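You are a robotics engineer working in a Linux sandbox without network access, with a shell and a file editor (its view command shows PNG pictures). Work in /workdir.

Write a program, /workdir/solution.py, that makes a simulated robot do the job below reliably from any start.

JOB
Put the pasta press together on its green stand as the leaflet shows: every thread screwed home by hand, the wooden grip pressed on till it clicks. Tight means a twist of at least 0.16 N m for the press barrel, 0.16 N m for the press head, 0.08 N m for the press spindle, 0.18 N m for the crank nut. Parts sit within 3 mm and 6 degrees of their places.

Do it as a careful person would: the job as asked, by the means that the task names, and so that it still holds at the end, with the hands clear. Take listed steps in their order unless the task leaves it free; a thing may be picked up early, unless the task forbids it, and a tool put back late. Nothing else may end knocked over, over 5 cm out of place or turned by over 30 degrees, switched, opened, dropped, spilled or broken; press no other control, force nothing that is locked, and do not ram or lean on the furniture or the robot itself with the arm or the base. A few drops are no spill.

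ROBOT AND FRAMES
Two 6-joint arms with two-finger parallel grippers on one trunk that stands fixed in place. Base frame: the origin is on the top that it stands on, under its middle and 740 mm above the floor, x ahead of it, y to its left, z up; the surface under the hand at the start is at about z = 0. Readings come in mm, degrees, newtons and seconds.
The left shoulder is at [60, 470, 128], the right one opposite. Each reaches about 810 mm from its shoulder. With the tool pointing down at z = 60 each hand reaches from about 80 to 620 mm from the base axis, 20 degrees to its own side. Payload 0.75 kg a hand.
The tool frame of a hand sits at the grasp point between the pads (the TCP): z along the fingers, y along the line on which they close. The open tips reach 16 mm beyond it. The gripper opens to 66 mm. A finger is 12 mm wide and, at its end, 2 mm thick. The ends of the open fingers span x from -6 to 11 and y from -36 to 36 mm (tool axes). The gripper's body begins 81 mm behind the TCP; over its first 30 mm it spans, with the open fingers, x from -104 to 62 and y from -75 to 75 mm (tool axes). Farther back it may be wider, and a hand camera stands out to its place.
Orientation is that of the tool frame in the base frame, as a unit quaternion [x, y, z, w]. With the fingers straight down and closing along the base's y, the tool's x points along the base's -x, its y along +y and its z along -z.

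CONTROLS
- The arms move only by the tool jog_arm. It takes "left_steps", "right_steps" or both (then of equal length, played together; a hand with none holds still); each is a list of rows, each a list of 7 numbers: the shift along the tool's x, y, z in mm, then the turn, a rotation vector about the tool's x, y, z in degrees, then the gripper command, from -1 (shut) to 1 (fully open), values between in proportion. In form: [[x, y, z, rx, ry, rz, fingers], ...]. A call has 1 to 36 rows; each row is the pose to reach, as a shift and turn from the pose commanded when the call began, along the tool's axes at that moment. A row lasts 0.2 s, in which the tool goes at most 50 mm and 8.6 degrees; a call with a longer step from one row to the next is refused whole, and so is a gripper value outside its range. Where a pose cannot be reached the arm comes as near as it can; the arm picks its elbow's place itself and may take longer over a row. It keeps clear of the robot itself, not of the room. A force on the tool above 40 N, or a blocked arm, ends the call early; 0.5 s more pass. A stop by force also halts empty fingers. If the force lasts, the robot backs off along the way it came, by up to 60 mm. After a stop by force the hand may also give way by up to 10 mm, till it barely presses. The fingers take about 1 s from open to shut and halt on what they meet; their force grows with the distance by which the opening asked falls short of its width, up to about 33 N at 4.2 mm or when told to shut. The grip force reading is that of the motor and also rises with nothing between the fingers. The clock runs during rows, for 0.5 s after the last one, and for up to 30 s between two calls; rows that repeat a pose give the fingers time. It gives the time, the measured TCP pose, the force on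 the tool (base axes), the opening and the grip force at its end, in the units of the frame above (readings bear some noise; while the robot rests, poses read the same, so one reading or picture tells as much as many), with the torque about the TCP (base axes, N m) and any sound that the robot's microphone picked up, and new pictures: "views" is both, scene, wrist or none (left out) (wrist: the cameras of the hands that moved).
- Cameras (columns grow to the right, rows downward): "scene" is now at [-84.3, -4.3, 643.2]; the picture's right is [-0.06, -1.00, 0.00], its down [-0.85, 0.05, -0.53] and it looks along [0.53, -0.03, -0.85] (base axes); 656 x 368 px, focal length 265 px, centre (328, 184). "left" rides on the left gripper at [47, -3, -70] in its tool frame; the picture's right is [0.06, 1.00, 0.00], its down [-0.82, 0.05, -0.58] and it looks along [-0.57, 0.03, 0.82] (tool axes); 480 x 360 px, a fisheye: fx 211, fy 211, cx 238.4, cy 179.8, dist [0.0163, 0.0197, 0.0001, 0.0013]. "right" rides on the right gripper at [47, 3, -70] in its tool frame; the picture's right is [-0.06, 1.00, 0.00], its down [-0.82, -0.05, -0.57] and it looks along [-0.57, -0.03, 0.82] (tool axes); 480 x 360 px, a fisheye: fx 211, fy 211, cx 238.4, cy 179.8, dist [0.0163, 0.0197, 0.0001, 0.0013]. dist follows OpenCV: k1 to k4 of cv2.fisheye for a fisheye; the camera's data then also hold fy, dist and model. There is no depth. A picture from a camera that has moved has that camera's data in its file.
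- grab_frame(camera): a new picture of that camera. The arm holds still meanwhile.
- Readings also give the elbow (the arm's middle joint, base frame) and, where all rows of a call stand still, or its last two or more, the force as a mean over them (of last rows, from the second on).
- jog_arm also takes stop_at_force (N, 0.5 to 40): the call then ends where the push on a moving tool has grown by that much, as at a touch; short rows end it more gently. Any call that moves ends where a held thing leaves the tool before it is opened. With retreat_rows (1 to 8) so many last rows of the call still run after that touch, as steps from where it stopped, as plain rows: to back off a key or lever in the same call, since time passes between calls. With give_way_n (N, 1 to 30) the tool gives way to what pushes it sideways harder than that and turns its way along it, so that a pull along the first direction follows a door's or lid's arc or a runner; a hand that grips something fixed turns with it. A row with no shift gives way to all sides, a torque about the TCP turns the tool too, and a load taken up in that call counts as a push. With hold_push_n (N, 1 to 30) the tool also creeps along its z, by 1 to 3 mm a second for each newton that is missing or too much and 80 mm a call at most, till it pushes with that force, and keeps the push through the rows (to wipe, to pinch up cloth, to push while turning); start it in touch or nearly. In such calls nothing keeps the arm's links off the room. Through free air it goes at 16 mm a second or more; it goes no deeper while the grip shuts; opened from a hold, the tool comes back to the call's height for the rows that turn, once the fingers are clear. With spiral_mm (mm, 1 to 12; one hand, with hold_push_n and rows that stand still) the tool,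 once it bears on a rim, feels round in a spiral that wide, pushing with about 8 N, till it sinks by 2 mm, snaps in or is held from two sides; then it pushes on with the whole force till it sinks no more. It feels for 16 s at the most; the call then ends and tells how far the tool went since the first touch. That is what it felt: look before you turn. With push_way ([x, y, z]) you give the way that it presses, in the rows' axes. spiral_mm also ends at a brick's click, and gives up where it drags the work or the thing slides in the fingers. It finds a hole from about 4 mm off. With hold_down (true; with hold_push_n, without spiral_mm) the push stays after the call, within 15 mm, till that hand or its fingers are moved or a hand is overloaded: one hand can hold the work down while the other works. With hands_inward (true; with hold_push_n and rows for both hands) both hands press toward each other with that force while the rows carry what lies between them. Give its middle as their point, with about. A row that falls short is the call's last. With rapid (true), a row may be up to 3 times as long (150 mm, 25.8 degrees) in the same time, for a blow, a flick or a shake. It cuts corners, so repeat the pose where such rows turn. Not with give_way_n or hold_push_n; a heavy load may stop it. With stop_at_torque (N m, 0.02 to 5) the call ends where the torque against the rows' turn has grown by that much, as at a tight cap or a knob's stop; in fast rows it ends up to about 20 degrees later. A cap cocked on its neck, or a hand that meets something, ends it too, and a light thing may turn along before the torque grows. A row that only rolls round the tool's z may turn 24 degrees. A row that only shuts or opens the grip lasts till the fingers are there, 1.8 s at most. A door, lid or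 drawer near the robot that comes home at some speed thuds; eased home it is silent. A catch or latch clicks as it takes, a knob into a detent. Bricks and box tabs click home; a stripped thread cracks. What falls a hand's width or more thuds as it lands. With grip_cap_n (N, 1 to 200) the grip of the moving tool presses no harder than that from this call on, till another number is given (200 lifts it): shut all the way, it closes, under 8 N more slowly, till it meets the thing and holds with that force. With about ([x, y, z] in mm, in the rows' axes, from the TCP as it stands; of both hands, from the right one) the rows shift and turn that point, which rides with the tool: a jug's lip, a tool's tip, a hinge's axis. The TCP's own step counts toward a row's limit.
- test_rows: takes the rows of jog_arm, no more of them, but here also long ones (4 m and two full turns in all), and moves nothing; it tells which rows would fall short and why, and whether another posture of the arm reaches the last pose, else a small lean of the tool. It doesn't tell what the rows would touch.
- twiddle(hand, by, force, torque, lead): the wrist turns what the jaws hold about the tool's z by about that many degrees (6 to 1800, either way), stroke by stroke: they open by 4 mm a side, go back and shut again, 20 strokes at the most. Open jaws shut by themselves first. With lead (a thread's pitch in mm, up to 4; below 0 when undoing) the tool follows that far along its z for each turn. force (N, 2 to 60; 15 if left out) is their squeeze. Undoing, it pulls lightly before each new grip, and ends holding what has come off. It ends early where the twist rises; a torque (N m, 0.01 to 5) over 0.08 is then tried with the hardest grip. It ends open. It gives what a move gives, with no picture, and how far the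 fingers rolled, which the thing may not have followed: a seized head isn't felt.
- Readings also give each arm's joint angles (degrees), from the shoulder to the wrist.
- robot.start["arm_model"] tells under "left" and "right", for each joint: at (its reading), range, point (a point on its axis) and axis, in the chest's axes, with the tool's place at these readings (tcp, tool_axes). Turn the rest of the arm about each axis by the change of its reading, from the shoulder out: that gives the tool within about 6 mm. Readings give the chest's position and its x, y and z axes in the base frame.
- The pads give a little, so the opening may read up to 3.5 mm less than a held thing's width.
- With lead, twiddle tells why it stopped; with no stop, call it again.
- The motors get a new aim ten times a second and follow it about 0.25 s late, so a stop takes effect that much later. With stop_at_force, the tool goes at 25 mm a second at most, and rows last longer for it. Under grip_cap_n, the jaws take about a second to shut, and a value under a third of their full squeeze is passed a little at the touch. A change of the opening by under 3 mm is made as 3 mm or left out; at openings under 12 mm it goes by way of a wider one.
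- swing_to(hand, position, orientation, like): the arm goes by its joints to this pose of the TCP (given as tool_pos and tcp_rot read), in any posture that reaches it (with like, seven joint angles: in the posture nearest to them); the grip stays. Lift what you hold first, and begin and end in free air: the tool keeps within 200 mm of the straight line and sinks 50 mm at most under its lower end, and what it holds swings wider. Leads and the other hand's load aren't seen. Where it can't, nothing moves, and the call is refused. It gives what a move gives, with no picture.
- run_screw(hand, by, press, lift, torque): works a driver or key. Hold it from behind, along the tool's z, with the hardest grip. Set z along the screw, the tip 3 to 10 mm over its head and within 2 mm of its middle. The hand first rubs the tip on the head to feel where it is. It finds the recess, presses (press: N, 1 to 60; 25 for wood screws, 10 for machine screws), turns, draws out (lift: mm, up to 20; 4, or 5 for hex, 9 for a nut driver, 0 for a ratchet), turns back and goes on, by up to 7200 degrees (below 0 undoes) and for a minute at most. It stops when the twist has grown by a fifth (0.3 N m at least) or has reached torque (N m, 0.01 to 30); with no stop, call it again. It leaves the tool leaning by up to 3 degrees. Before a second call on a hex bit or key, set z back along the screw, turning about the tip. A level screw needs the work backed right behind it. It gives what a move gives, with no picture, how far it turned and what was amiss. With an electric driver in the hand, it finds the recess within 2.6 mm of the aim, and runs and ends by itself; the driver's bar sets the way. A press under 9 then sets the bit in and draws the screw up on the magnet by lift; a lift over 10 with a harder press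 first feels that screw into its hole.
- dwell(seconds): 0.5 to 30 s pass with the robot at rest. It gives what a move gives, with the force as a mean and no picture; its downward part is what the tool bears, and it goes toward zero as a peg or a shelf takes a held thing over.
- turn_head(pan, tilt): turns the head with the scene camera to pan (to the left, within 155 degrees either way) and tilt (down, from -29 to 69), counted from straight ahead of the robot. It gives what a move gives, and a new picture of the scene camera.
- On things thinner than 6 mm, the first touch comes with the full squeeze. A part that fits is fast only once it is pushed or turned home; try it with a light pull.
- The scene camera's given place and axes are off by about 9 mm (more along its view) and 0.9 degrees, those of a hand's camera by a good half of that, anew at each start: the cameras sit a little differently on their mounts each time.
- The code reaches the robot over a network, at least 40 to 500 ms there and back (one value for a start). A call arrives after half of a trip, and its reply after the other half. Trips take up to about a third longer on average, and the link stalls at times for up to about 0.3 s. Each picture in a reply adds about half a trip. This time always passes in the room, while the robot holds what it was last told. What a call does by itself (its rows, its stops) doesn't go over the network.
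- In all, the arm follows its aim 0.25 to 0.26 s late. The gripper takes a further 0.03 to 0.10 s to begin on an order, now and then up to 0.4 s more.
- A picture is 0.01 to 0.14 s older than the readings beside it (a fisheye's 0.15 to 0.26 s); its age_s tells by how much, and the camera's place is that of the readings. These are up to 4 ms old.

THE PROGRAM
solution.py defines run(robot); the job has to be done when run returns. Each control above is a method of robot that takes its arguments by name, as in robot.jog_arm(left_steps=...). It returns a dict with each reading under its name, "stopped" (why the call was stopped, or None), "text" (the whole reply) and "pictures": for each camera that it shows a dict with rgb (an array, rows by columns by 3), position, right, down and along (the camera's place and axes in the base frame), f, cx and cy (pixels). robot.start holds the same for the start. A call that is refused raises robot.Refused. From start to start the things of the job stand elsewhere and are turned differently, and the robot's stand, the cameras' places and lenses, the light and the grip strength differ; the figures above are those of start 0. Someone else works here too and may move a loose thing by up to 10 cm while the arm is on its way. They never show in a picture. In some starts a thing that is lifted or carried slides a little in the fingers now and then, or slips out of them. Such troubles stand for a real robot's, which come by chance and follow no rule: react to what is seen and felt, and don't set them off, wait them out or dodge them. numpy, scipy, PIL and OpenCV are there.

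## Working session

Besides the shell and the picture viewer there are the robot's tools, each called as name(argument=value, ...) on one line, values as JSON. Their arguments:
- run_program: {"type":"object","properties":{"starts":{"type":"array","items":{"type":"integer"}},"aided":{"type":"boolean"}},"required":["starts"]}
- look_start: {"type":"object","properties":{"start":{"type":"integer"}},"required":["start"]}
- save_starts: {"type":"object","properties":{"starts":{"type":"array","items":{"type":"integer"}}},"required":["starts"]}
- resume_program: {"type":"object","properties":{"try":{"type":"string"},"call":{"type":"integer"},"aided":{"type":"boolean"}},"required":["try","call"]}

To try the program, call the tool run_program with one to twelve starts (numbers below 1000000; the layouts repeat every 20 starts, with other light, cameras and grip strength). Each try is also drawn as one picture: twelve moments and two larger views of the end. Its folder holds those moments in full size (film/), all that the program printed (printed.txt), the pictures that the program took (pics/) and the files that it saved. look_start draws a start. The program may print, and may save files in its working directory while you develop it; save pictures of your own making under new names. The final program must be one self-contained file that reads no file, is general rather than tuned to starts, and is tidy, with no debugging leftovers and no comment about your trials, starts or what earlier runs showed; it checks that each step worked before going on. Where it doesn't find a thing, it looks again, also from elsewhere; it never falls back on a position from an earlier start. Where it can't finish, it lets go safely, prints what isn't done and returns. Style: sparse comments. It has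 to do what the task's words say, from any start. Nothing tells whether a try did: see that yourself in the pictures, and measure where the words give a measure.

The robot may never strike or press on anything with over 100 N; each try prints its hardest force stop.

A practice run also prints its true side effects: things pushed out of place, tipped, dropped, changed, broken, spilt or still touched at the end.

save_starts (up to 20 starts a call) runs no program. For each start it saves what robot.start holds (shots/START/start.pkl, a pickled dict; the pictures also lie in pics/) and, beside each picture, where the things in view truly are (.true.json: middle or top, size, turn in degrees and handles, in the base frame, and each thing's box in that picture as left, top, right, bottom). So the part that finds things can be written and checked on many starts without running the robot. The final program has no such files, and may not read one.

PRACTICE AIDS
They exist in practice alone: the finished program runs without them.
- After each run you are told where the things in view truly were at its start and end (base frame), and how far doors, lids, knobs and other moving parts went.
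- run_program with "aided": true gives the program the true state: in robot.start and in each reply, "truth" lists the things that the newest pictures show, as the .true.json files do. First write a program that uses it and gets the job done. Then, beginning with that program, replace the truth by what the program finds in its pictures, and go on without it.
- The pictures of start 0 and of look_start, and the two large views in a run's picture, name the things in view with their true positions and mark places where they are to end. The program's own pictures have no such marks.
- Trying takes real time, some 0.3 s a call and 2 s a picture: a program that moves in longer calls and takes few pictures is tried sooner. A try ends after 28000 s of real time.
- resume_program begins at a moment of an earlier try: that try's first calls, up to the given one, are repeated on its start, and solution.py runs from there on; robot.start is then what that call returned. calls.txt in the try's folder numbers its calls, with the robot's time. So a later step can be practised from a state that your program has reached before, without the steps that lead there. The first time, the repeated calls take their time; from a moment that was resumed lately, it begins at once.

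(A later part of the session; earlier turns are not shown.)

```bash
cd /workdir; cat dev/m4*.py dev/m5*.py
```

```text
from m3_vision import *


# ---------------------------------------------------------------- motion

class Trouble(Exception):
    """A step did not go as planned."""


class Room:
    """Where things are believed to be."""

    def __init__(self):
        self.poses = {}
        self.fixtures = [(SHAPES['mast'], frame())] + [(SHAPES['foot'], frame(shoulder(h) * [1, 1, 0])) for h in SIDE]

    def bodies(self, skip=()):
        return self.fixtures + [(SHAPES[name], T) for name, T in self.poses.items() if name not in skip]

    def clearance(self, X, skip=(), table=True, most=40):
        least = min(X[:, 2].min(), most) if table else most
        low, high = X.min(0), X.max(0)
        for shape, T in self.bodies(skip):
            middle = carry(T, shape.middle)
            if np.linalg.norm(middle - np.clip(middle, low, high)) < shape.size + least:
                near = X[((X - middle) ** 2).sum(1) < (shape.size + max(least, 0)) ** 2]
                if len(near):
                    least = min(least, shape.distance(carry(inv(T), near)).min())
        return least


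OPEN = 66.0
SAG = np.array([0, 0.95, 0.48, 0, 0, 0]) * DEG
FRICTION = np.array([0.15, 0.6, 0.4, 0.18, 0.18, 0.18]) * DEG
NIMBLE = np.array([0.4, 0, 0, 1, 1, 0])
STILL = np.eye(4)


def slide(A, B, step, turn=6.0):
    """Poses along the straight way from A to B, without A."""
    twist = between(A, B)
    n = int(max(np.linalg.norm(twist[:3]) / step, np.linalg.norm(twist[3:]) / DEG / turn)) + 1
    return [nudged(A, twist * i / n) for i in range(1, n + 1)]


class Arm:
    """One arm. Poses are true ones; joint errors, sag and friction are made up for in the commands."""

    def __init__(self, robot, room, hand):
        self.robot, self.room, self.hand = robot, room, hand
        self.nominal, self.links = Linkage(hand), Linkage(hand)
        self.errors, self.trim, self.way = np.zeros(15), np.zeros(6), np.zeros(6)
        self.opening, self.held, self.grasp, self.view = OPEN, None, None, None
        self.note(robot.start)
        picture = robot.start['pictures'][hand]
        axes = Rotation.from_matrix(np.transpose([picture['right'], picture['down'], picture['along']]))
        self.mount = inv(self.read_pose) @ frame(picture['position'], axes.as_matrix())
        self.aim = self.read_joints
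        self.command = self.nominal.forward(self.aim - 0.7 * self.lag(self.aim))

    def correct(self, errors):
        self.aim = self.aim + errors[:6] - self.errors[:6]
        self.errors, self.links = errors, Linkage(self.hand, errors[12:])

    def note(self, reply):
        h = self.hand
        self.read_pose = frame(reply[h + '_tool_pos'], Rotation.from_quat(reply[h + '_tcp_rot']).as_matrix())
        self.read_joints, self.gap = self.nominal.inverse(self.read_pose), reply[h + '_finger_gap']
        self.force = np.array(reply.get(h + '_mean force', reply[h + '_contact_force']))
        self.torque, self.stopped = np.array(reply[h + '_wrist_torque']), reply.get('stopped')
        self.text = reply.get('text', '')

    @property
    def joints(self):
        return self.read_joints + self.errors[:6]

    @property
    def tool(self):
        return self.links.forward(self.joints)

    @property
    def target(self):
        return self.links.forward(self.aim)

    @property
    def load(self):
        """The pose of the held part."""
        return self.tool @ inv(self.grasp)

    def lag(self, q):
        """How far the joints come to rest from their command, by weight and by friction."""
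        reach = np.linalg.norm((self.links.forward(q)[:3, 3] - shoulder(self.hand))[:2])
        return (SAG - FRICTION * self.way) * [1, reach / 450, 1, 1, 1, 1]

    def commanded(self, q):
        self.way = np.clip(self.way + (q - self.aim) / (0.1 * DEG), -1, 1)
        self.aim = q
        return self.nominal.forward(q - self.errors[:6] - self.lag(q) + self.trim)

    def play(self, path, opening=None, hold=0, look=False, **options):
        """Runs a path of joint vectors, one a row."""
        self.opening = self.opening if opening is None else opening
        steps, last = [], self.command
        for q in list(path) + [path[-1] if len(path) else self.aim] * max(hold, 2 * look):
            steps += [(T, q, self.way) for T in slide(last, self.commanded(q), 49, 8.5)]
            last = steps[-1][0]
        for first in range(0, len(steps), 36):
            batch, start = steps[first:first + 36], self.command
            rows = [between(STILL, inv(start) @ T) / [1, 1, 1, DEG, DEG, DEG] for T, _, _ in batch]
            rows = [[*row.round(3).tolist(), float(2 * self.opening / OPEN - 1)] for row in rows]
            if look and first + 36 >= len(steps):
                options['views'] = 'wrist'
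            reply = self.robot.jog_arm(**{self.hand + '_steps': rows}, **options)
            self.note(reply)
            self.command = batch[-1][0]
            if self.stopped:
                self.resume(start, batch)
                break
        if self.held and self.gap < 10:
            name, self.held = self.held, None
            raise Trouble(f'the {name} slipped out of the fingers')
        if look:
            self.look(reply.get('pictures'))

    def look(self, pictures=None):
        self.view = View(self, (pictures or self.robot.grab_frame(camera=self.hand)['pictures'])[self.hand])

    def resume(self, start, batch):
        """After a stop the command stands where the tool got to along the rows."""
        ways = [(T, q, way) for before, (after, q, way) in zip([start] + [step[0] for step in batch], batch)
                for T in slide(before, after, 0.5, 0.5)]
        self.command, _, self.way = min(ways, key=lambda step: np.linalg.norm(
            between(step[0], self.read_pose) * [1, 1, 1, 300, 300, 300]))
        if 'now the measured one' in self.text:
            self.command = self.read_pose
        self.aim = self.joints

    def follow(self, poses, **options):
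        self.play([self.links.inverse(T) for T in poses], **options)

    def line(self, T, step=12.0, **options):
        self.follow(slide(self.target, T, step), **options)

    def grip(self, opening, **options):
        self.play([], opening, hold=max(1, options.pop('hold', 0)), **options)

    def cloud(self, opening=None, load=True):
        parts = [GRIPPER.cloud, fingers(round(self.opening if opening is None else opening)).cloud]
        if self.held and load:
            parts.append(carry(inv(self.grasp), SHAPES[self.held].cloud))
        return np.vstack(parts)

    def clearance(self, path, cloud, skip=(), table=True):
        """The least distance of hand and forearm from the room's things along a path of joint vectors."""
        chains = [self.links.chain(q) for q in path]
        hand = np.vstack([carry(T, cloud) for T, _, _ in chains])
        links = np.vstack([np.linspace(at[2], at[4], 8) for _, at, _ in chains])
        return min(self.room.clearance(hand, skip, table), self.room.clearance(links, skip, most=78) - 38)

    def sweep(self, a, b, step=32.0):
        """Joint vectors from a to b, eased in and out, without a."""
        poses = [self.links.forward(q) for q in np.linspace(a, b, 7)]
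        twists = np.array([between(A, B) for A, B in zip(poses, poses[1:])])
        rate = np.maximum(np.linalg.norm(twists[:, :3], axis=1) / step, np.linalg.norm(twists[:, 3:], axis=1) / DEG / 7.6)
        n = int(6 * rate.max()) + 1
        pace = np.cumsum([0.5] + [1] * (n - 1) + [0.5, 0.15])
        return [a + (b - a) * t for t in pace / pace[-1]]

    def travel(self, T, **options):
        """Goes through free air to T, round whatever is in the way."""
        start, goal, cloud = self.aim, self.links.inverse(T), self.cloud()
        ends = [self.clearance([q], cloud) for q in (start, goal)]

        def free(a, b):
            path = self.sweep(a, b, 22)
            need = [min(20, ends[0] - 1 + 0.25 * np.linalg.norm(self.links.forward(q)[:3, 3] - self.target[:3, 3]),
                        ends[1] - 1 + 0.25 * np.linalg.norm(self.links.forward(q)[:3, 3] - T[:3, 3])) for q in path]
            return all(self.clearance([q], cloud) >= least for q, least in zip(path, need))

        def raised(q, by):
            pose = shifted(self.links.forward(q), by * UP)
            return np.clip(self.links.inverse(pose), JOINT_LOW, JOINT_HIGH)

        def routes():
            yield []
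            for by in (50, 100, 170):
                yield [raised((start + goal) / 2, by)]
                yield [raised(start, by), raised(goal, by)]
            rng = np.random.default_rng(0)
            for _ in range(150):
                yield [np.clip(raised(q, rng.uniform(20, 220)) + rng.normal(0, 0.2, 6) * [1, 0.7, 0.7, 1, 1, 1],
                               JOINT_LOW, JOINT_HIGH) for q in (start, goal)]

        for stops in routes():
            legs = list(zip([start] + stops, stops + [goal]))
            if all(free(a, b) for a, b in legs):
                self.trim = np.zeros(6)
                self.play([q for a, b in legs for q in self.sweep(a, b)], **options)
                if self.stopped or np.linalg.norm(between(self.tool, T)[:3]) > 25:
                    raise Trouble(f'the {self.hand} arm was stopped on its way')
                return
        raise Trouble(f'the {self.hand} arm has no free way')

    def steer(self, point, by):
        """The change of base and wrist joints that shifts a point of the tool sideways."""
        tool, at, axes = self.links.chain(self.aim)
        J = np.cross(axes, carry(tool, point) - at).T[:2] * NIMBLE
        return J.T @ np.linalg.solve(J @ J.T + 100 * np.eye(2), by[:2]) * NIMBLE

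    def settle(self, T, point, across=1.0, height=2.0):
        """Corrects the command until a point of the tool is where it would be at T.
        Shoulder and elbow move in jerks, so the last bit is left to the other joints."""
        goal = self.links.inverse(T)
        for turn in range(7):
            miss = carry(T, point) - carry(self.tool, point)
            aside, tilt = np.linalg.norm(miss[:2]), np.linalg.norm(between(self.tool, T)[3:])
            rough = turn < 4 and (aside > 4 or abs(miss[2]) > height or tilt > 2 * DEG)
            if not rough and aside < across:
                break
            change = 0.8 * (goal - self.joints) if rough else 0.85 * self.steer(point, miss)
            self.way = np.clip(self.way + change / (0.1 * DEG), -1, 1)
            self.trim, self.aim = self.trim + self.aim + change - goal, goal
            self.play([], hold=1)
        self.trim, self.aim = self.trim + self.aim - goal, goal
from m4_motion import *


# ---------------------------------------------------------------- looking round

class Cell:
    """The two arms and what they know of the room."""

    def __init__(self, robot):
        self.robot, self.room = robot, Room()
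        self.arms = [Arm(robot, self.room, hand) for hand in SIDE]
        self.views, self.busy = [], None

    def park(self, arm):
        side = SIDE[arm.hand]
        arm.travel(frame((270, 500 * side, 250), pointing(10 * DEG * side, 10 * DEG)))

    def use(self, arm):
        """Clears the other arm away."""
        for other in self.arms:
            if other is not arm and self.busy in (None, other):
                self.park(other)
        self.busy = arm

    def look_at(self, arm, X, distance, elevation, swing=0):
        """A view with X in the free part of the picture, from about this side, or None."""
        to = X - shoulder(arm.hand)
        for extra, lower in [(e, l) for l in (0, 12, -12, 25) for e in (0, -20, 20, -45, 45, -80, 80)]:
            azimuth, down = np.arctan2(to[1], to[0]) + (swing + extra) * DEG, min(elevation - lower, 90) * DEG
            R = pointing(azimuth, 77 * DEG - down)
            eye = X - distance * rz(azimuth) @ [np.cos(down), 0, -np.sin(down)]
            T = frame(eye - R @ arm.mount[:3, 3], R)
            q = arm.links.inverse(T)
            if leeway(q) > 0 and arm.clearance([q], arm.cloud(OPEN)) > 30:
                self.use(arm)
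                arm.travel(T, opening=OPEN, look=True)
                return arm.view
        return None

    def overview(self, arm, lane):
        self.use(arm)
        for x, lean in ((390, 22), (290, 3), (160, -3)):
            T = frame((x, lane * SIDE[arm.hand], 250), pointing(0, lean * DEG))
            if leeway(arm.links.inverse(T)) > 0:
                arm.travel(T, opening=OPEN, look=True)
                self.views.append(arm.view)

    def find_stand(self):
        for lane in (200, 90, 310):
            first = len(self.views)
            for arm in self.arms:
                self.overview(arm, lane)
            fits = [fit for fit in map(spot_stand, self.views[first:]) if fit and fit.score > 0.6 and fit.count > 60]
            if fits:
                return fits
        raise Trouble('the green stand is nowhere to be seen')

    def survey(self):
        """Finds the stand, and calibrates both arms on it and on their own fingertips."""
        poses = self.room.poses
        poses['leaflet'] = frame((440, 0, 0))
        fits = self.find_stand()
        tips = [Fit(view, fingertips(view.gap), view.tool, spread(5, 0.7), reach=24, hidden=False) for view in self.views]
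        tips = [fit for fit in tips if fit.score > 0.8]
        best = max(fits, key=lambda fit: fit.score * fit.count).pose
        poses['stand'] = frame(best[:3, 3] * [1, 1, 0], rz(wrap(yaw_of(best), np.pi)))
        fits = [fit for fit in fits if np.linalg.norm(between(fit.pose, best)[:2]) < 70]
        for fit in fits:
            fit.pose = fit.pose @ frame(R=rz(np.pi * round((yaw_of(fit.pose) - yaw_of(poses['stand'])) / np.pi)))
        for arm in self.arms[::-1]:
            for distance, elevation, swing in ((300, 65, 0), (240, 75, 70), (200, 45, 45), (230, 35, 0), (200, 50, -45),
                                               (240, 75, -80), (190, 65, -10)):
                poses['stand'] = self.recalibrate(fits, tips)
                view = self.look_at(arm, poses['stand'][:3, 3] + 35 * UP, distance, elevation, swing)
                if view:
                    self.views.append(view)
                    fit = Fit(view, SHAPES['stand'], poses['stand'], spread(8, 3), reach=12)
                    fit = fit if fit.score > 0.7 else spot_stand(view)
                    if fit and fit.score > 0.7 and abs(between(fit.pose, poses['stand'])[5]) < 0.3:
                        fits.append(fit)
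        poses['stand'] = self.recalibrate(fits, tips)
        fits = [Fit(view, SHAPES['stand'], poses['stand'], spread(4, 1)) for view in self.views]
        fits = [fit for fit in fits if fit.score > 0.7 and fit.count > 40]
        if any(sum(fit.view.arm is arm for fit in fits) < 3 for arm in self.arms):
            raise Trouble('the cameras cannot be calibrated on the stand')
        poses['stand'] = self.recalibrate(fits, tips)
        leaflet = spot_leaflet(self.views[:8], self.room.bodies(['leaflet']))
        if leaflet is not None:
            poses['leaflet'] = leaflet
        self.locate(list(LOOSE), self.views)

    def recalibrate(self, fits, tips):
        stand = calibrate(self.arms, self.room.poses['stand'], fits, tips)
        for view in self.views:
            view.place()
        return stand

    def confirm(self, name, pose, views, slack=1.0):
        """The likeness of a thing at about this pose over the views that show the place, and its fitted pose."""
        shape, others, good, marks = SHAPES[name], self.room.bodies([name]), [], []
        middle = carry(pose, shape.middle)
        if name == 'spindle':
            yaw = np.arctan2(pose[1, 2], pose[0, 2])
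            return spot_spindle(views, others, middle[:2], (5 * slack,) * 2, yaw + np.linspace(-5, 5, 7) * slack * DEG, 1.0)
        basis = spread((2 * slack, 2 * slack, 0.8), (0.3, 0.3, 3 * slack), about=middle - pose[:3, 3])
        for view in views:
            far = np.linalg.norm(middle - view.eye)
            if far < 480 and view.inside(view.project(middle)):
                fit = Fit(view, shape, pose, basis, others, reach=12 if far < 100 * slack else 6)
                like, part = likeness(name, fit)
                if part > 0.4:
                    marks.append((like, (part / far) ** 2))
                    good += [fit] * int(like > 0.5)
        return (np.average([m[0] for m in marks], weights=[m[1] for m in marks]) if marks else None,
                fuse(good) if good else pose)

    def locate(self, names, views):
        """Enters those of the things into the room that the views show in a place not yet taken."""
        poses, others = self.room.poses, self.room.bodies()
        frees = [view.free(others) for view in views]
        for name in sorted(names, key=lambda name: (name == 'spindle', -SHAPES[name].size)):
            if name == 'spindle':
                score, pose = spot_spindle(views, self.room.bodies(), (280, 0), (330, 520), np.arange(0, 360, 6) * DEG)
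                if score > 0.68:
                    poses[name] = pose
                continue
            found = [c for view, free in zip(views, frees) for c in spot(view, name, others, free)]
            tried = []
            for like, fit in sorted(found, key=lambda c: -c[0]):
                ends = carry(fit.pose, [(0, 0, 0), 2 * fit.shape.middle])
                fresh = all(np.abs(ends - earlier).max() > 12 for _, _, earlier in tried)
                if like > 0.45 and len(tried) < 4 and fresh and self.room.clearance(ends.mean(0)[None], table=False) > 0:
                    score, pose = self.confirm(name, fit.pose, views)
                    tried.append((score or 0, pose, ends))
            score, pose, _ = max(tried, key=lambda t: t[0], default=(0, None, None))
            if score > 0.66:
                poses[name] = pose

    def search(self, name, near):
        """Looks the table over for a thing, outward from a point."""
        grid = np.array([(x, y, 12.0) for x in range(-30, 621, 50) for y in range(-500, 551, 50)])
        for distance, swing in ((270, 0), (200, 60)):
            todo = np.array([X for X in grid if self.room.clearance(X[None], table=False) > 5])
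            while len(todo):
                index = np.argmin(np.linalg.norm(todo - near, axis=1))
                X, todo = todo[index], np.delete(todo, index, 0)
                arms = sorted(self.arms, key=lambda arm: -SIDE[arm.hand] * X[1])
                view = next(filter(None, (self.look_at(arm, X, distance, 82, swing) for arm in arms)), None)
                if view is None:
                    continue
                self.locate([n for n in LOOSE if n not in self.room.poses], [view])
                if name in self.room.poses:
                    return
                free = cv2.erode(view.free(self.room.bodies()), np.ones((25, 25)))
                seen = sample(free, view.project(todo)[:, None])[:, 0, 0] > 0.9 if len(todo) else []
                todo = todo[~(seen & (np.linalg.norm(todo - view.eye, axis=1) < 1.35 * distance))]
        raise Trouble(f'the {name} is nowhere to be seen')
```

```bash
cd /workdir; cat dev/m6*.py
```

```text
from m5_survey import *


# ---------------------------------------------------------------- picking up and putting down

PAD = np.array([2.0, 0.0, 10.0])

# Each part's width between the pads, and how far up its axis they take it when it stands and when it lies.
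HOLDS = {
    'die': (40.6, 14, None),
    'barrel': (44, 78, 50),
    'piston': (36.8, 57, 42),
    'head': (56.5, 13, None),
    'spindle': (24.2, 50, 50),
    'crank': (17.5, 9.5, None),
    'nut': (24, 10.5, None),
    'grip': (23.2, 38, 38),
}


def hand_at(point, azimuth, lean, roll=0.0):
    """The tool's pose with the pads at a point."""
    R = pointing(azimuth, lean) @ rz(roll)
    return frame(point - R @ PAD, R)


def heading(T):
    """The azimuth that a tool's fingers lean toward."""
    return np.arctan2(-T[0, 1], T[1, 1])


def backed(T, by):
    return shifted(T, -by * T[:3, 2])


def upright(T):
    return T[2, 2] > 0.7


def tidy(name, T):
    """A resting part's pose with its free turn fixed: x along the base's, or straight down if it lies."""
    if name == 'crank':
        return frame(T[:3, 3], rz(yaw_of(T)))
    if upright(T):
        return frame(T[:3, 3])
    tilt = next(tilt for tilt, _ in LOOSE[name][1] if tilt)
    return frame(T[:3, 3], rz(np.arctan2(T[1, 2], T[0, 2])) @ ry(tilt * DEG))


def opening_for(name, spare=18):
    return min(OPEN, HOLDS[name][0] + spare)


def grasps(name, pose, shifting=False):
    """(cost, lean, tool in the part's frame) of the grasps that can seat a part, or that can at least shift it."""
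    _, high, along = HOLDS[name]
    if name == 'crank':
        point, azimuths, leans, best = (25, 0, high), (0, 180) if shifting else (0,), range(0, 36, 5), 20
    elif upright(pose):
        point, azimuths, leans, best = (0, 0, high), range(0, 360, 15), range(0, 41, 10) if shifting else range(15, 41, 5), 20
    else:
        point, azimuths, leans, best = (3, 0, along), (0,), range(50, 131, 10) if shifting else range(45, 76, 5), 55 + 30 * shifting
    return [(((lean - best) / 25) ** 2, lean, hand_at(np.array(point), azimuth * DEG, lean * DEG, roll * DEG))
            for lean in leans for azimuth in azimuths for roll in ((0, 180) if shifting else (0,))]


def strain(arm, poses):
    """How near its joints' limits an arm comes in these poses; infinite beyond them."""
    path = np.array([arm.links.inverse(T) for T in poses])
    slack = np.minimum(path - JOINT_LOW, JOINT_HIGH - path).min(0)
    if slack.min() < 0:
        return np.inf
    return (np.clip(1 - slack / (20 * DEG), 0, 1) ** 2).sum() + 0.3 * (path[:, 3] ** 2).max() + 0.03 * (path[:, 5] ** 2).max()


class Handler(Cell):
    def __init__(self, robot):
        super().__init__(robot)
        self.built, self.last_seen, self.rest = [], {}, None

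    def crowding(self, arm, poses, opening, skip):
        """How near a hand comes to other things in these poses; infinite if too near."""
        body = arm.clearance([arm.links.inverse(T) for T in poses], GRIPPER.cloud)
        tips = self.room.clearance(np.vstack([carry(T, fingers(round(opening)).cloud) for T in poses]), skip, table=False)
        return np.inf if body < 8 or tips < 3 else max(0, 1 - body / 30) + max(0, 1 - tips / 12)

    def cheapest(self, options, opening, skip=()):
        """The best of (cost, arm, the hand's poses, result), as (cost, arm, result), or None."""
        options = [(cost + strain(arm, poses), arm, poses, result) for cost, arm, poses, result in options if cost < np.inf]
        best = None
        for cost, arm, poses, result in sorted(options, key=lambda option: option[0]):
            if cost >= (best[0] if best else np.inf):
                break
            cost += self.crowding(arm, poses, opening, skip)
            if cost < (best[0] if best else np.inf):
                best = (cost, arm, result)
        return best

    def best_grasp(self, name, pose, onward=None):
        """The best hand and grasp for a part; onward(arm, lean, grasp) is the cost of what follows."""
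        options = [(cost + (onward(arm, lean, grasp) if onward else 0), arm,
                    [shifted(pose @ grasp, up * UP) for up in (0, 30, 60)], grasp)
                   for arm in self.arms for cost, lean, grasp in grasps(name, pose, onward is None)]
        return self.cheapest(options, opening_for(name), [name])

    def refit(self, arm, name, slack):
        """Checks a part's place in the arm's last view, and looks for it there if it has gone."""
        poses = self.room.poses
        like, pose = self.confirm(name, poses[name], [arm.view], slack)
        if like is not None and like > 0.6:
            poses[name] = tidy(name, pose)
            return
        self.last_seen[name] = poses.pop(name)[:3, 3]
        self.locate([name], [arm.view])
        raise Trouble(f'the {name} is not where it was')

    def glance(self, arm, name):
        """Notes other things that have turned up in the arm's last view."""
        self.locate([other for other in LOOSE if other not in (name, 'spindle', *self.built)], [arm.view])

    def in_hand(self, arm):
        """Measures how the held part sits in the fingers, in the arm's last view."""
        name, tool = arm.held, arm.view.tool
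        pad, axes, others, fits = carry(tool, PAD), tool[:3, :3], self.room.bodies([name]), []
        for pivot, slip in [(0, 0)] + [(p, s) for s in (0, 6, -6) for p in (10, -10, 22, -22, 0, 36, -36)]:
            guess = tool @ frame(PAD, ry(pivot * DEG)) @ frame(-PAD) @ inv(arm.grasp)
            guess = shifted(guess, -slip * guess[:3, 2])
            basis = spread(np.array([1.5, 0.5, 1.5]), np.array([0.7, 3.0, 0.7]), axes, about=pad - guess[:3, 3])
            fits.append(Fit(arm.view, SHAPES[name], guess, basis, others, reach=12))
            if fits[0].score > 0.75 and fits[0].surprise < 3:
                break
        fit = max(fits, key=lambda fit: fit.score)
        if fit.score < 0.55:
            raise Trouble(f'the {name} cannot be made out in the fingers')
        arm.grasp = inv(fit.pose) @ tool
        return fit

    def pick(self, arm, name, grasp):
        poses = self.room.poses
        self.use(arm)
        arm.travel(shifted(poses[name] @ grasp, 60 * UP), opening=opening_for(name), look=True)
        self.refit(arm, name, 2)
        self.glance(arm, name)
        if self.crowding(arm, [shifted(poses[name] @ grasp, up * UP) for up in (0, 30)], arm.opening, [name]) == np.inf:
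            raise Trouble(f'something is in the way of the {name}')
        arm.line(shifted(poses[name] @ grasp, 18 * UP), 9, look=True)
        self.refit(arm, name, 1)
        T = poses[name] @ grasp
        arm.settle(shifted(T, 16 * UP), PAD, 1.5, 4)
        arm.line(shifted(T, UP), 4)
        arm.settle(T, PAD, 1.0, 1.5)
        arm.grip(0)
        part = poses.pop(name)
        self.last_seen[name] = part[:3, 3]
        if abs(arm.gap - HOLDS[name][0]) > 3.5:
            raise Trouble(f'the fingers missed the {name}')
        held = inv(arm.tool) @ part
        held[1, 3] -= carry(held, carry(grasp, PAD))[1]
        arm.held, arm.grasp = name, inv(held)
        arm.follow(slide(T, shifted(T, 15 * UP), 4) + slide(shifted(T, 15 * UP), shifted(T, 50 * UP), 9), look=True)
        self.in_hand(arm)

    def free_place(self, arm, name, rest, onward):
        """A clear place on the table for the held part, from which its next grasp is a good one."""
        here, middle, best = arm.load[:2, 3], SHAPES[name].middle, (np.inf, None)
        height = next(height for tilt, height in LOOSE[name][1] if (tilt == 0) == upright(rest))
        spots = sorted(((x, y) for x in range(130, 451, 40) for y in range(-280, 361, 40)),
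                       key=lambda spot: np.linalg.norm(spot - here) + 2 * np.hypot(spot[0] - 230, spot[1]))
        for spot in spots:
            if (np.linalg.norm(spot - self.room.poses['stand'][:2, 3]) < 135
                    or self.room.clearance(np.array([[*spot, 10.0]]), table=False) < 35):
                continue
            for yaw in np.arange(0, 360, 30) * DEG:
                R = rz(yaw) @ rest[:3, :3]
                pose = frame((*(spot - (R @ middle)[:2]), height), R)
                way = [shifted(pose @ arm.grasp, up * UP) for up in (0, 50)]
                cost = strain(arm, way)
                if cost > min(best[0], 1.5) or self.room.clearance(carry(pose, SHAPES[name].cloud), table=False) < 22:
                    continue
                cost += self.crowding(arm, way, opening_for(name), [name])
                then = cost < best[0] and self.best_grasp(name, tidy(name, pose), onward)
                if then and cost + then[0] < best[0]:
                    best = (cost + then[0], pose)
            if best[0] < 1.5:
                break
        if best[1] is None:
            raise Trouble(f'there is no free place for the {name}')
        return best[1]

    def put_down(self, arm, onward=None):
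        """Sets the held part on the table, resting the way it did."""
        name = arm.held
        for _ in range(3):
            pose = self.free_place(arm, name, self.rest, onward)
            arm.travel(shifted(pose @ arm.grasp, 50 * UP), look=True)
            self.in_hand(arm)
            self.glance(arm, name)
            if self.room.clearance(carry(pose, SHAPES[name].cloud), table=False) > 15:
                break
        T = pose @ arm.grasp
        arm.line(shifted(T, 8 * UP), 8)
        arm.settle(shifted(T, 7 * UP), PAD, 3, 2)
        arm.line(shifted(T, -1.5 * UP), 2.5)
        self.room.poses[name] = tidy(name, frame((*arm.load[:2, 3], pose[2, 3]), arm.load[:3, :3]))
        self.let_go(arm, name, shifted(T, 55 * UP))

    def let_go(self, arm, name, away):
        arm.held = None
        arm.grip(opening_for(name, 14))
        arm.line(away, 8, look=True)

    def resting(self, name):
        """A part's pose on the table, after a search if it is not known."""
        poses = self.room.poses
        if name not in poses:
            self.search(name, self.last_seen.get(name, poses['stand'][:3, 3]))
        self.rest = poses[name] = tidy(name, poses[name])
        return self.rest

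    def shift(self, name, onward=None):
        """Moves a part to a better place on the table."""
        plan = self.best_grasp(name, self.resting(name))
        if plan is None:
            raise Trouble(f'no hand can take the {name} where it lies')
        self.pick(plan[1], name, plan[2])
        self.put_down(plan[1], onward)

    def fetch(self, name, onward):
        """Takes a part in a grasp that suits what follows, by way of the table if need be. Returns the arm."""
        for worst in (1.7, 3.0, np.inf):
            plan = self.best_grasp(name, self.resting(name), onward)
            if plan and plan[0] < worst:
                self.pick(plan[1], name, plan[2])
                return plan[1]
            self.shift(name, onward)
        raise Trouble(f'the {name} cannot be taken the right way')
```

```bash
cd /workdir; cat dev/m7*.py; cat dev/tracer.py dev/look.py dev/full.py
```

```text
from m6_handling import *


# ---------------------------------------------------------------- putting the press together

# In the leaflet's order. Heights of each part's foot: where it meets its seat, where the hand lets go of it,
# where it then rests, and at home; and the parts that show where the seat is.
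Seat = namedtuple('Seat', 'rim low rests home marks')
SEATS = {
    'die': Seat(95.0, 90.0, 89.0, 89.0, ['stand']),
    'barrel': Seat(95.5, 91.5, 91.5, 83.3, ['stand', 'die']),
    'piston': Seat(187.0, 143.0, 105.0, 105.0, ['barrel']),
    'head': Seat(188.3, 185.7, 185.7, 176.7, ['barrel']),
    'spindle': Seat(210.3, 206.0, 206.0, 170.0, ['head']),
    'crank': Seat(240.3, 235.0, 234.0, 229.0, ['head', 'spindle']),
    'nut': Seat(254.3, 248.5, 248.4, 241.0, ['head', 'spindle']),
    'grip': Seat(263.0, 252.0, 245.0, 238.0, ['crank']),
}

# Turns from where a thread takes to where it is home, and the twist that counts as tight.
THREADS = {'barrel': (2.5, 0.16), 'head': (3.0, 0.16), 'spindle': (4.5, 0.08), 'nut': (6.0, 0.18)}

# Offsets tried when a part does not find its seat: along the fingers' heading, and across it.
PECKS = [(0, 0), (0, 0), (1.5, 0), (-1.5, 0), (0, 1.3), (0, -1.3), (3, 0), (-3, 0)]
TIP = np.array([8.8, 0.0, 15.9])


class Assembly(Handler):
    def axis(self, name):
        """The point on the table under a part's seat."""
        if name == 'grip':
            return carry(self.room.poses['crank'], (CRANK_THROW, 0, 0)) * [1, 1, 0]
        return self.room.poses['stand'][:3, 3]

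    def bearing(self, arm, name):
        to = self.axis(name) - arm.links.base
        return np.arctan2(to[1], to[0])

    def berth(self, arm, name, grasp):
        """The best way to hold a part over its seat in this grasp, as (cost, arm, the part's yaw), or None."""
        seat = SEATS[name]
        if name == 'crank':
            yaws = self.square + np.arange(4) * np.pi / 2
        else:
            yaws = self.bearing(arm, name) - heading(grasp) + np.arange(-45, 46, 15) * DEG
        options = [(0, arm, [frame(self.axis(name) + z * UP, rz(yaw)) @ grasp for z in (seat.low, seat.rim + 30)], yaw)
                   for yaw in yaws]
        return self.cheapest(options, opening_for(name, 14), [name, *self.built, 'stand'])

    def seating_cost(self, name):
        known = {}

        def cost(arm, lean, grasp):
            if (arm, lean) not in known:
                known[arm, lean] = self.berth(arm, name, grasp)
            return known[arm, lean][0] if known[arm, lean] else np.inf
        return cost

    def sight_seat(self, view, name, others):
        """How far sideways a view shows a part's seat from where it is believed to be."""
        poses, pull, weight = self.room.poses, np.zeros(2), np.eye(2) * 0.1
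        for mark in SEATS[name].marks:
            fit = Fit(view, SHAPES[mark], poses[mark], spread((1.2, 1.2, 0.4), (0, 0, 0.7 * (mark == 'crank'))),
                      others + self.room.bodies([mark, name]))
            if fit.score > 0.6:
                point = carry(inv(poses[mark]), self.axis(name))
                trust = np.linalg.inv(fit.covariance[:2, :2] + 0.1 * np.eye(2))
                pull, weight = pull + trust @ (carry(fit.pose, point) - self.axis(name))[:2], weight + trust
        return np.r_[np.linalg.solve(weight, pull), 0]

    def aim(self, arm, name, yaw):
        """The held part's pose in line with its seat, at table height, as the arm's last view shows both."""
        held = self.in_hand(arm)
        return frame(self.axis(name) + self.sight_seat(arm.view, name, [(held.shape, held.pose)]), rz(yaw))

    def sunk(self, arm, name):
        """Whether the held part's foot has gone into its seat."""
        seat, pose = SEATS[name], self.in_hand(arm).pose
        depth = min(0.55 * (seat.rim - seat.low), 3.2)
        return pose[2, 3] < seat.rim - depth and np.linalg.norm((pose[:3, 3] - self.axis(name))[:2]) < 4

    def scrub(self, arm, name, T):
        """Bears lightly on the seat's rim and feels round for the way in."""
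        foot, path = carry(inv(arm.grasp), (0, 0, 0)), slide(arm.target, T, 1e9) * 30
        for i, pose in enumerate(path):
            radius = 2.4 * min((i + 1) / 24, (29 - i) / 5)
            twist = 6 * DEG * np.sin(0.45 * i) * radius / 2.4 * (name == 'crank')
            path[i] = (arm.links.inverse(spun(pose, self.axis(name), twist))
                       + arm.steer(foot, radius * np.array([np.cos(0.8 * i), np.sin(0.8 * i)])))
        arm.play(path, look=True)

    def insert(self, arm, name):
        """Lowers the held part into its seat."""
        seat, berth = SEATS[name], self.berth(arm, name, arm.grasp)
        if berth is None:
            raise Trouble(f'the {name} has turned in the fingers')
        yaw = berth[2]

        def hand(z):
            return shifted(line, z * UP) @ arm.grasp

        line = frame(self.axis(name), rz(yaw))
        arm.travel(hand(seat.rim + 28), look=True)
        line = self.aim(arm, name, yaw)
        for ahead, aside in PECKS:
            if strain(arm, [hand(seat.rim)]) == np.inf:
                raise Trouble(f'the {name} has turned in the fingers')
            arm.line(hand(seat.rim + 7), 5)
            arm.settle(hand(seat.rim + 6), carry(inv(arm.grasp), (0, 0, 0)), 2.0, 2.5)
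            arm.look()
            line = shifted(self.aim(arm, name, yaw), rz(heading(arm.tool)) @ [ahead, aside, 0])
            arm.settle(hand(seat.rim + 5), carry(inv(arm.grasp), (0, 0, 0)), 0.5, 3.5)
            bottom = max(seat.low - 2, seat.rim - 6)
            arm.line(hand(bottom), 1.5, look=True)
            if not self.sunk(arm, name):
                self.scrub(arm, name, shifted(arm.target, -UP))
                if not self.sunk(arm, name):
                    arm.line(shifted(arm.target, 22 * UP), 4)
                    continue
            if seat.low < bottom:
                arm.line(shifted(arm.target, (seat.low - bottom) * UP), 3)
            return
        raise Trouble(f'the {name} does not go into its seat')

    def sight_part(self, view, name, heights):
        """The best fit of a part at its seat, from guesses at these heights."""
        others, fits = self.room.bodies([name]), []
        for z in heights:
            guess = frame(self.axis(name) + z * UP, self.room.poses[name][:3, :3])
            tilt = (0.3, 5, 1) if name == 'crank' else 0.5
            fits.append(Fit(view, SHAPES[name], guess, spread((0.6, 0.6, 2), tilt, guess[:3, :3]), others))
        return max(fits, key=lambda fit: fit.score)

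    def inspect(self, arm, name, heights):
        """Measures how a part sits at its seat, from elsewhere if the last view does not show it."""
        for swing in (None, 30, -30):
            middle = self.axis(name) + (heights[0] + SHAPES[name].middle[2]) * UP
            view = arm.view if swing is None else self.look_at(arm, middle, 170, 35, swing)
            fit = view and self.sight_part(view, name, heights)
            if fit and fit.score > 0.65:
                self.room.poses[name] = frame(self.axis(name) + fit.pose[2, 3] * UP, self.room.poses[name][:3, :3])
                return fit.pose
        self.last_seen[name] = self.room.poses.pop(name)[:3, 3]
        raise Trouble(f'the {name} is not on the press')

    def place(self, name):
        """Fetches a part and leaves it in its seat."""
        seat, poses = SEATS[name], self.room.poses
        arm = self.fetch(name, self.seating_cost(name))
        self.insert(arm, name)
        poses[name] = frame(self.axis(name) + seat.rests * UP, rz(yaw_of(arm.load)))
        self.let_go(arm, name, backed(arm.tool, 32))
        if name != 'piston':
            self.inspect(arm, name, (seat.rests, seat.rim))
        self.built.append(name)

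    def strokes(self, name):
        """The best hand for screwing a part, with its lean and the ends of its stroke."""
        seat, options = SEATS[name], []
        for arm in self.arms:
            for lean, half, off in product((20, 25, 30, 35), (60, 45), (0, 15, -15)):
                first, last = self.bearing(arm, name) + np.array([off + half, off - half]) * DEG
                poses = [hand_at(self.axis(name) + (z + HOLDS[name][1]) * UP, azimuth, lean * DEG)
                         for z in (seat.rests + 5, seat.home) for azimuth in np.linspace(first, last, 5)]
                options.append((((lean - 20) / 20) ** 2 + (60 - half) / 20, arm, poses, (lean * DEG, first, last)))
        best = self.cheapest(options, opening_for(name, 12), [*self.built, 'stand'])
        if best is None:
            raise Trouble(f'no hand can turn the {name}')
        return best[1], *best[2]

    def screw(self, name):
        """Screws a part home stroke by stroke, until it resists twice running with more than the twist asked."""
        seat, (turns, twist), poses = SEATS[name], THREADS[name], self.room.poses
        arm, lean, first, last = self.strokes(name)
        axis, lead, wide = self.axis(name), (seat.rests - seat.home) / turns, opening_for(name, 12)
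        top = poses[name][2, 3] if poses[name][2, 3] < seat.rests - 2 else seat.rests

        def hand(azimuth, turned):
            return hand_at(axis + (max(top - lead * turned, seat.home) + HOLDS[name][1]) * UP, azimuth, lean)

        def stroke(turned, angle, limit):
            arm.settle(hand(first, turned), PAD, 1.2, 2.0)
            arm.grip(0)
            if abs(arm.gap - HOLDS[name][0]) > 3.5:
                raise Trouble(f'the fingers missed the {name}')
            start = heading(arm.tool)
            arm.follow([hand(first - a, turned + a / (2 * np.pi)) for a in np.linspace(0, angle, int(angle / (7 * DEG)) + 2)[1:]],
                       hold=1, stop_at_torque=limit)
            resisted, turned = bool(arm.stopped), turned + wrap(start - heading(arm.tool)) / (2 * np.pi)
            arm.grip(wide)
            return resisted, turned

        self.use(arm)
        middle = (first + last) / 2
        arm.travel(backed(hand(middle, 0), 40), opening=wide)
        arm.line(hand(middle, 0), 6)
        turned, stops = 0.0, 0
        while stops < 2 and turned < turns + 1:
            self.swing(arm, hand, first, turned)
            resisted, turned = stroke(turned, first - last, twist + 0.03)
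            stops = stops + 1 if resisted else 0
        self.swing(arm, hand, first, turned)
        stroke(turned, 30 * DEG, 2.5 * twist)
        arm.line(backed(arm.target, 32), 8, look=True)
        if abs(self.inspect(arm, name, (seat.home, seat.rests))[2, 3] - seat.home) > 2.2:
            raise Trouble(f'the {name} is not screwed home')

    def swing(self, arm, hand, azimuth, turned):
        now = heading(arm.target)
        arm.follow([hand(now + wrap(azimuth - now) * t, turned)
                    for t in np.linspace(0, 1, int(abs(wrap(azimuth - now)) / (7.5 * DEG)) + 2)])

    def press(self, name, point, floor, azimuths, opening, force):
        """Presses down on a point with the fingertips, until they reach the floor height or bear with this force."""
        options = []
        for arm, lean in product(self.arms, range(10, 56, 5)):
            for azimuth in azimuths(arm):
                R = pointing(azimuth, lean * DEG)
                T = frame(point - R @ TIP, R)
                options.append(((lean / 30) ** 2, arm, [shifted(T, up * UP) for up in (floor - point[2], 30)], T))
        best = self.cheapest(options, opening, [*self.built, 'stand'])
        if best is None:
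            raise Trouble(f'no hand can press the {name}')
        _, arm, T = best
        self.use(arm)
        arm.travel(shifted(T, 30 * UP), opening=opening)
        arm.line(shifted(T, 7 * UP), 5)
        arm.settle(shifted(T, 6 * UP), TIP, 0.8, 2.5)
        heard = ''
        for depth in range(4, 56, 4):
            arm.line(shifted(T, -depth * UP), 2, hold=2)
            heard += arm.text
            if arm.stopped or arm.force[2] > force or (carry(arm.tool, TIP)[2] < floor + 1.5 and arm.force[2] > 8):
                break
        arm.line(shifted(T, 35 * UP), 6, look=True)
        return arm, heard

    def find_square(self):
        spindle, sightings = self.room.poses['spindle'], []
        for arm in sorted(self.arms, key=lambda arm: arm is not self.busy):
            for swing in (-45, -15, 15, 45):
                view = len(sightings) < 4 and self.look_at(arm, spindle[:3, 3] + 65 * UP, 125, 40, swing)
                fit = view and Fit(view, SHAPES['spindle'], spindle, spread(1, 0.1), self.room.bodies(['spindle']))
                if fit and fit.score > 0.6:
                    sightings.append((view, fit.pose[:3, 3]))
        if len(sightings) < 2:
            raise Trouble("the spindle's square cannot be made out")
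        self.square = square_yaw(sightings)

    def press_crank(self):
        seat, crank = SEATS['crank'], self.room.poses['crank']
        yaw = yaw_of(crank)
        point = carry(crank, (-5, 0, 13))
        arm, _ = self.press('crank', point, seat.home + 12, lambda arm: (yaw, yaw + np.pi), 15, 22)
        if self.inspect(arm, 'crank', (seat.home, seat.rests))[2, 3] > seat.home + 3:
            raise Trouble('the crank is not down on its square')

    def press_grip(self):
        seat, grip = SEATS['grip'], self.room.poses['grip']
        arm, heard = self.press('grip', carry(grip, (0, 0, 52)), seat.home + 52,
                                lambda arm: self.bearing(arm, 'grip') + np.array([0, 20, -20]) * DEG, 0, 30)
        self.inspect(arm, 'grip', (seat.home, seat.rests))
        if 'click' not in heard:
            raise Trouble('the grip has not clicked')

    def mount(self, name):
        if name == 'crank' and name not in self.built:
            self.find_square()
        if name not in self.built:
            self.place(name)
        if name in THREADS:
            self.screw(name)
        elif name == 'crank':
            self.press_crank()
        elif name == 'grip':
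            self.press_grip()
        self.room.poses[name][2, 3] = SEATS[name].home

    def recover(self, name):
        """Empties the hands and draws them back."""
        for arm in self.arms:
            if arm.held:
                arm.line(shifted(arm.tool, 30 * UP), 6)
                self.put_down(arm)
            elif arm is self.busy:
                arm.grip(max(arm.opening, opening_for(name, 14)))
                arm.line(shifted(arm.tool, 30 * UP), 6)
        if name not in self.room.poses:
            self.built = [other for other in self.built if other != name]
            self.robot.dwell(seconds=4)

    def make_room(self, name):
        """Moves a part away that would be hard to get at beside the finished press."""
        poses = self.room.poses
        if name in poses:
            poses['column'] = poses['stand']
            later = self.best_grasp(name, tidy(name, poses[name]))
            del poses['column']
            if later is None or later[0] > 1.7:
                self.shift(name)

    def persist(self, action, name, tries):
        for attempt in range(tries):
            try:
                return action(name)
            except Trouble:
                self.recover(name)
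                if attempt == tries - 1:
                    raise

    def withdraw(self):
        for arm in self.arms:
            with suppress(Trouble, self.robot.Refused):
                if not arm.held:
                    self.park(arm)


def run(robot):
    press, todo = Assembly(robot), list(SEATS)
    try:
        press.survey()
        for name in todo[2:]:
            press.persist(press.make_room, name, 4)
        while todo:
            press.persist(press.mount, todo[0], 7)
            todo.pop(0)
        print('The pasta press is put together.')
    except (Trouble, robot.Refused) as trouble:
        print(f"Stopped: {trouble}. Not done: {', '.join(todo)}.")
    press.withdraw()
"""dev only: wraps the program's methods, writes trace.txt, saves states"""
import sys; sys.path.insert(0,'/workdir/dev')
import pickle, glob, time, traceback, re
import numpy as np
from logger import Log
from devtools import NAME
np.set_printoptions(precision=1, suppress=True, linewidth=200)
LONG={v:k for k,v in NAME.items()}
def install(M,robot,first=0,save=True):
    L=Log(robot,first); f=open('trace.txt','w'); A=M.Assembly; DEG=M.DEG
    def say(*a): print(L.n,f"{L.last.get('t',0):.0f}s",*a,file=f,flush=True)
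    L.say=say
    def tr(name):
        t=L.truth.get(LONG[name]); return f"true {t['centre']} y{t['yaw']:.0f} t{t['tilt']}" if t else ''
    def wrap(cls,meth,after=None,before=None):
        old=getattr(cls,meth)
        def new(self,*a,**k):
            if before: before(self,*a,**k)
            try: r=old(self,*a,**k)
            except M.Trouble as e:
                if not getattr(e,'said',0): say('TROUBLE in',meth,':',e); print(f'[{L.n} {meth}: {e}]',end=' '); e.said=1
                raise
            if after: after(self,r,*a,**k)
            return r
        setattr(cls,meth,new)
    def dump(c,tag):
        if not save: return
        V=c.views; c.views=[]; W=[a.view for a in c.arms]; c.robot=None
        for a in c.arms: a.robot=None; a.view=None
        pickle.dump((c,L.truth,L.n),open(f'state_{tag}.pkl','wb')); c.views=V; c.robot=L
        for a,w in zip(c.arms,W): a.robot=L; a.view=w
    def tag(t): L.tag=t
    def rel(c,name,T): return T[:3,3]-c.axis(name)
    lean=lambda T: round(np.degrees(np.arccos(np.clip(-T[2,2],-1,1))))
    tilt=lambda T: round(np.degrees(np.arccos(np.clip(T[2,2],-1,1))),1)
    wrap(A,'survey',lambda c,r:(say('survey',{k:(v[:2,3]).round().tolist() for k,v in c.room.poses.items()},'missing',[n for n in M.LOOSE if n not in c.room.poses]),dump(c,'survey')))
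    wrap(A,'mount',lambda c,r,n:say('DONE',n,tr(n)),lambda c,n:(dump(c,f'{n}_{L.n}'),say('MOUNT',n),tag(n)))
    wrap(A,'search',lambda c,r,n,near:(say('found',n,c.room.poses[n][:3,3],tr(n)),print(f'[{L.n} searched {n}]',end=' ')))
    wrap(A,'pick',lambda c,r,a,n,g:say('picked',n,a.hand,'lean',lean(g),'gap',a.gap,'pad',M.carry(a.grasp,M.PAD),'lean now',lean(a.grasp)),lambda c,a,n,g:say('pick',n,a.hand,c.room.poses[n][:3,3],'q',a.links.inverse(c.room.poses[n]@g)/DEG))
    wrap(A,'refit'); wrap(A,'free_place'); wrap(A,'strokes',lambda c,r,n:say('strokes',n,r[0].hand,np.array(r[1:])/DEG))
    wrap(A,'put_down',lambda c,r,a,o=None:say('put down',M.carry(a.tool,M.PAD)))
    wrap(A,'confirm',lambda c,r,n,p,V,s=1:len(V)==1 and say('  confirm',n,r[0] and round(r[0],2),r[1] is not None and M.between(p,r[1])[:3]))
    def inhand(c,r,a):
        say('  in hand',a.held,f'{r.score:.2f} n{r.count} s{r.surprise:.1f}','pad',M.carry(a.grasp,M.PAD),'lean',lean(a.grasp),'foot',rel(c,a.held,r.pose) if a.held!='grip' or 'crank' in c.built else '','tilt',tilt(r.pose),'F',a.force,tr(a.held))
    wrap(A,'in_hand',inhand)
    wrap(A,'sight_seat',lambda c,r,v,n,o:say('  seat',r[:2]))
    wrap(A,'sunk',lambda c,r,a,n:(say(' sunk',r,'head',round(M.heading(a.tool)/DEG),'aim z',(a.target@M.inv(a.grasp))[2,3].round(1)),r or print(f'[{n} hung]',end=' ')))
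    wrap(A,'insert',lambda c,r,a,n:say('inserted',n,rel(c,n,a.load),'q',a.joints/DEG))
    wrap(A,'sight_part',lambda c,r,v,n,h:say('  sight',n,f'{r.score:.2f} n{r.count}',rel(c,n,r.pose),'tilt',tilt(r.pose),tr(n)))
    wrap(A,'inspect'); wrap(A,'screw',None,lambda c,n:dump(c,f'{n}_screw_{L.n}'))
    wrap(A,'find_square',lambda c,r:say('square',round(c.square/DEG,1),tr('spindle')))
    wrap(A,'press',lambda c,r,*a:say('pressed'),lambda c,n,*a:dump(c,f'{n}_press_{L.n}')); wrap(A,'press_crank'); wrap(A,'press_grip')
    wrap(M.Arm,'travel')
    def settled(a,r,T,p,across=1.0,height=2.0):
        m=M.carry(T,p)-M.carry(a.tool,p); n=L.n-a.n0
        if n>3 or np.linalg.norm(m[:2])>across or abs(m[2])>height: say('  settle',n,m,across,height)
    wrap(M.Arm,'settle',settled,lambda a,*x,**k:setattr(a,'n0',L.n))
    def played(a,r,path,opening=None,hold=0,look=False,**o):
        s=[l for l in a.text.split('\n') if not l.startswith(('t:','left_','right_','chest','head pan','left joints','right joints')) and l.strip()]
        if 'stop_at_torque' in o: say('  stroke',round(M.heading(a.tool)/DEG),'pad',M.carry(a.tool,M.PAD),'Tz',a.torque[2],'F',a.force,'gap',a.gap,' '.join(s)[:60])
        elif s: say('  text',' '.join(s)[:200])
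        if hold==2: say('  push tip',M.carry(a.tool,M.TIP),'F',a.force)
    wrap(M.Arm,'play',played)
    return L
def restore(L,run,tag):
    c,truth,n=pickle.load(open(sorted(glob.glob(f'/workdir/runs/{run}/state_{tag}*.pkl'))[0],'rb'))
    L.truth={**truth,**L.truth}; L.n=n; c.robot=L
    for a in c.arms: a.robot=L
    return c
"""views of a traced run: cell,V=replay('035_start9'); V[call number]"""
import sys; sys.path.insert(0,'/workdir/dev')
from m7_assembly import *
from devtools import draw, sheet, NAME, true_pose
from logger import load
import pickle, glob
np.set_printoptions(precision=1, suppress=True, linewidth=170)
def replay(run,want=None,state='survey'):
    d='/workdir/runs/'+run; c=pickle.load(open(sorted(glob.glob(f'{d}/state_{state}*.pkl'))[0],'rb'))[0]; V={}; truth={}
    for name,kw,r,t in load(d):
        if 't' in r:
            for a in c.arms: a.note(r)
        for x in r.get('truth') or []: truth[NAME[x['name']]]=x
        for h,p in (r.get('pictures') or {}).items():
            if h in SIDE and (want is None or kw['n'] in want): v=V[kw['n']]=View(c.arms[h=='right'],p); v.truth=dict(truth); v.tag=t
    return c,V
def crop(v,X,bodies=(),w=70,s=2.5,text='',h=None):
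    h=h or w; u=v.project(X).clip([w,h],[480-w,360-h]); return draw(v,bodies,s,(u[0]-w,u[1]-h,u[0]+w,u[1]+h),text,flip=True)
def out(ims,n=4): sheet(ims,n,'/workdir/v/a.png')
import sys; sys.path.insert(0, '/workdir/dev')
import m7_assembly as M, tracer as T

def run(robot):
    M.run(T.install(M, robot))
```

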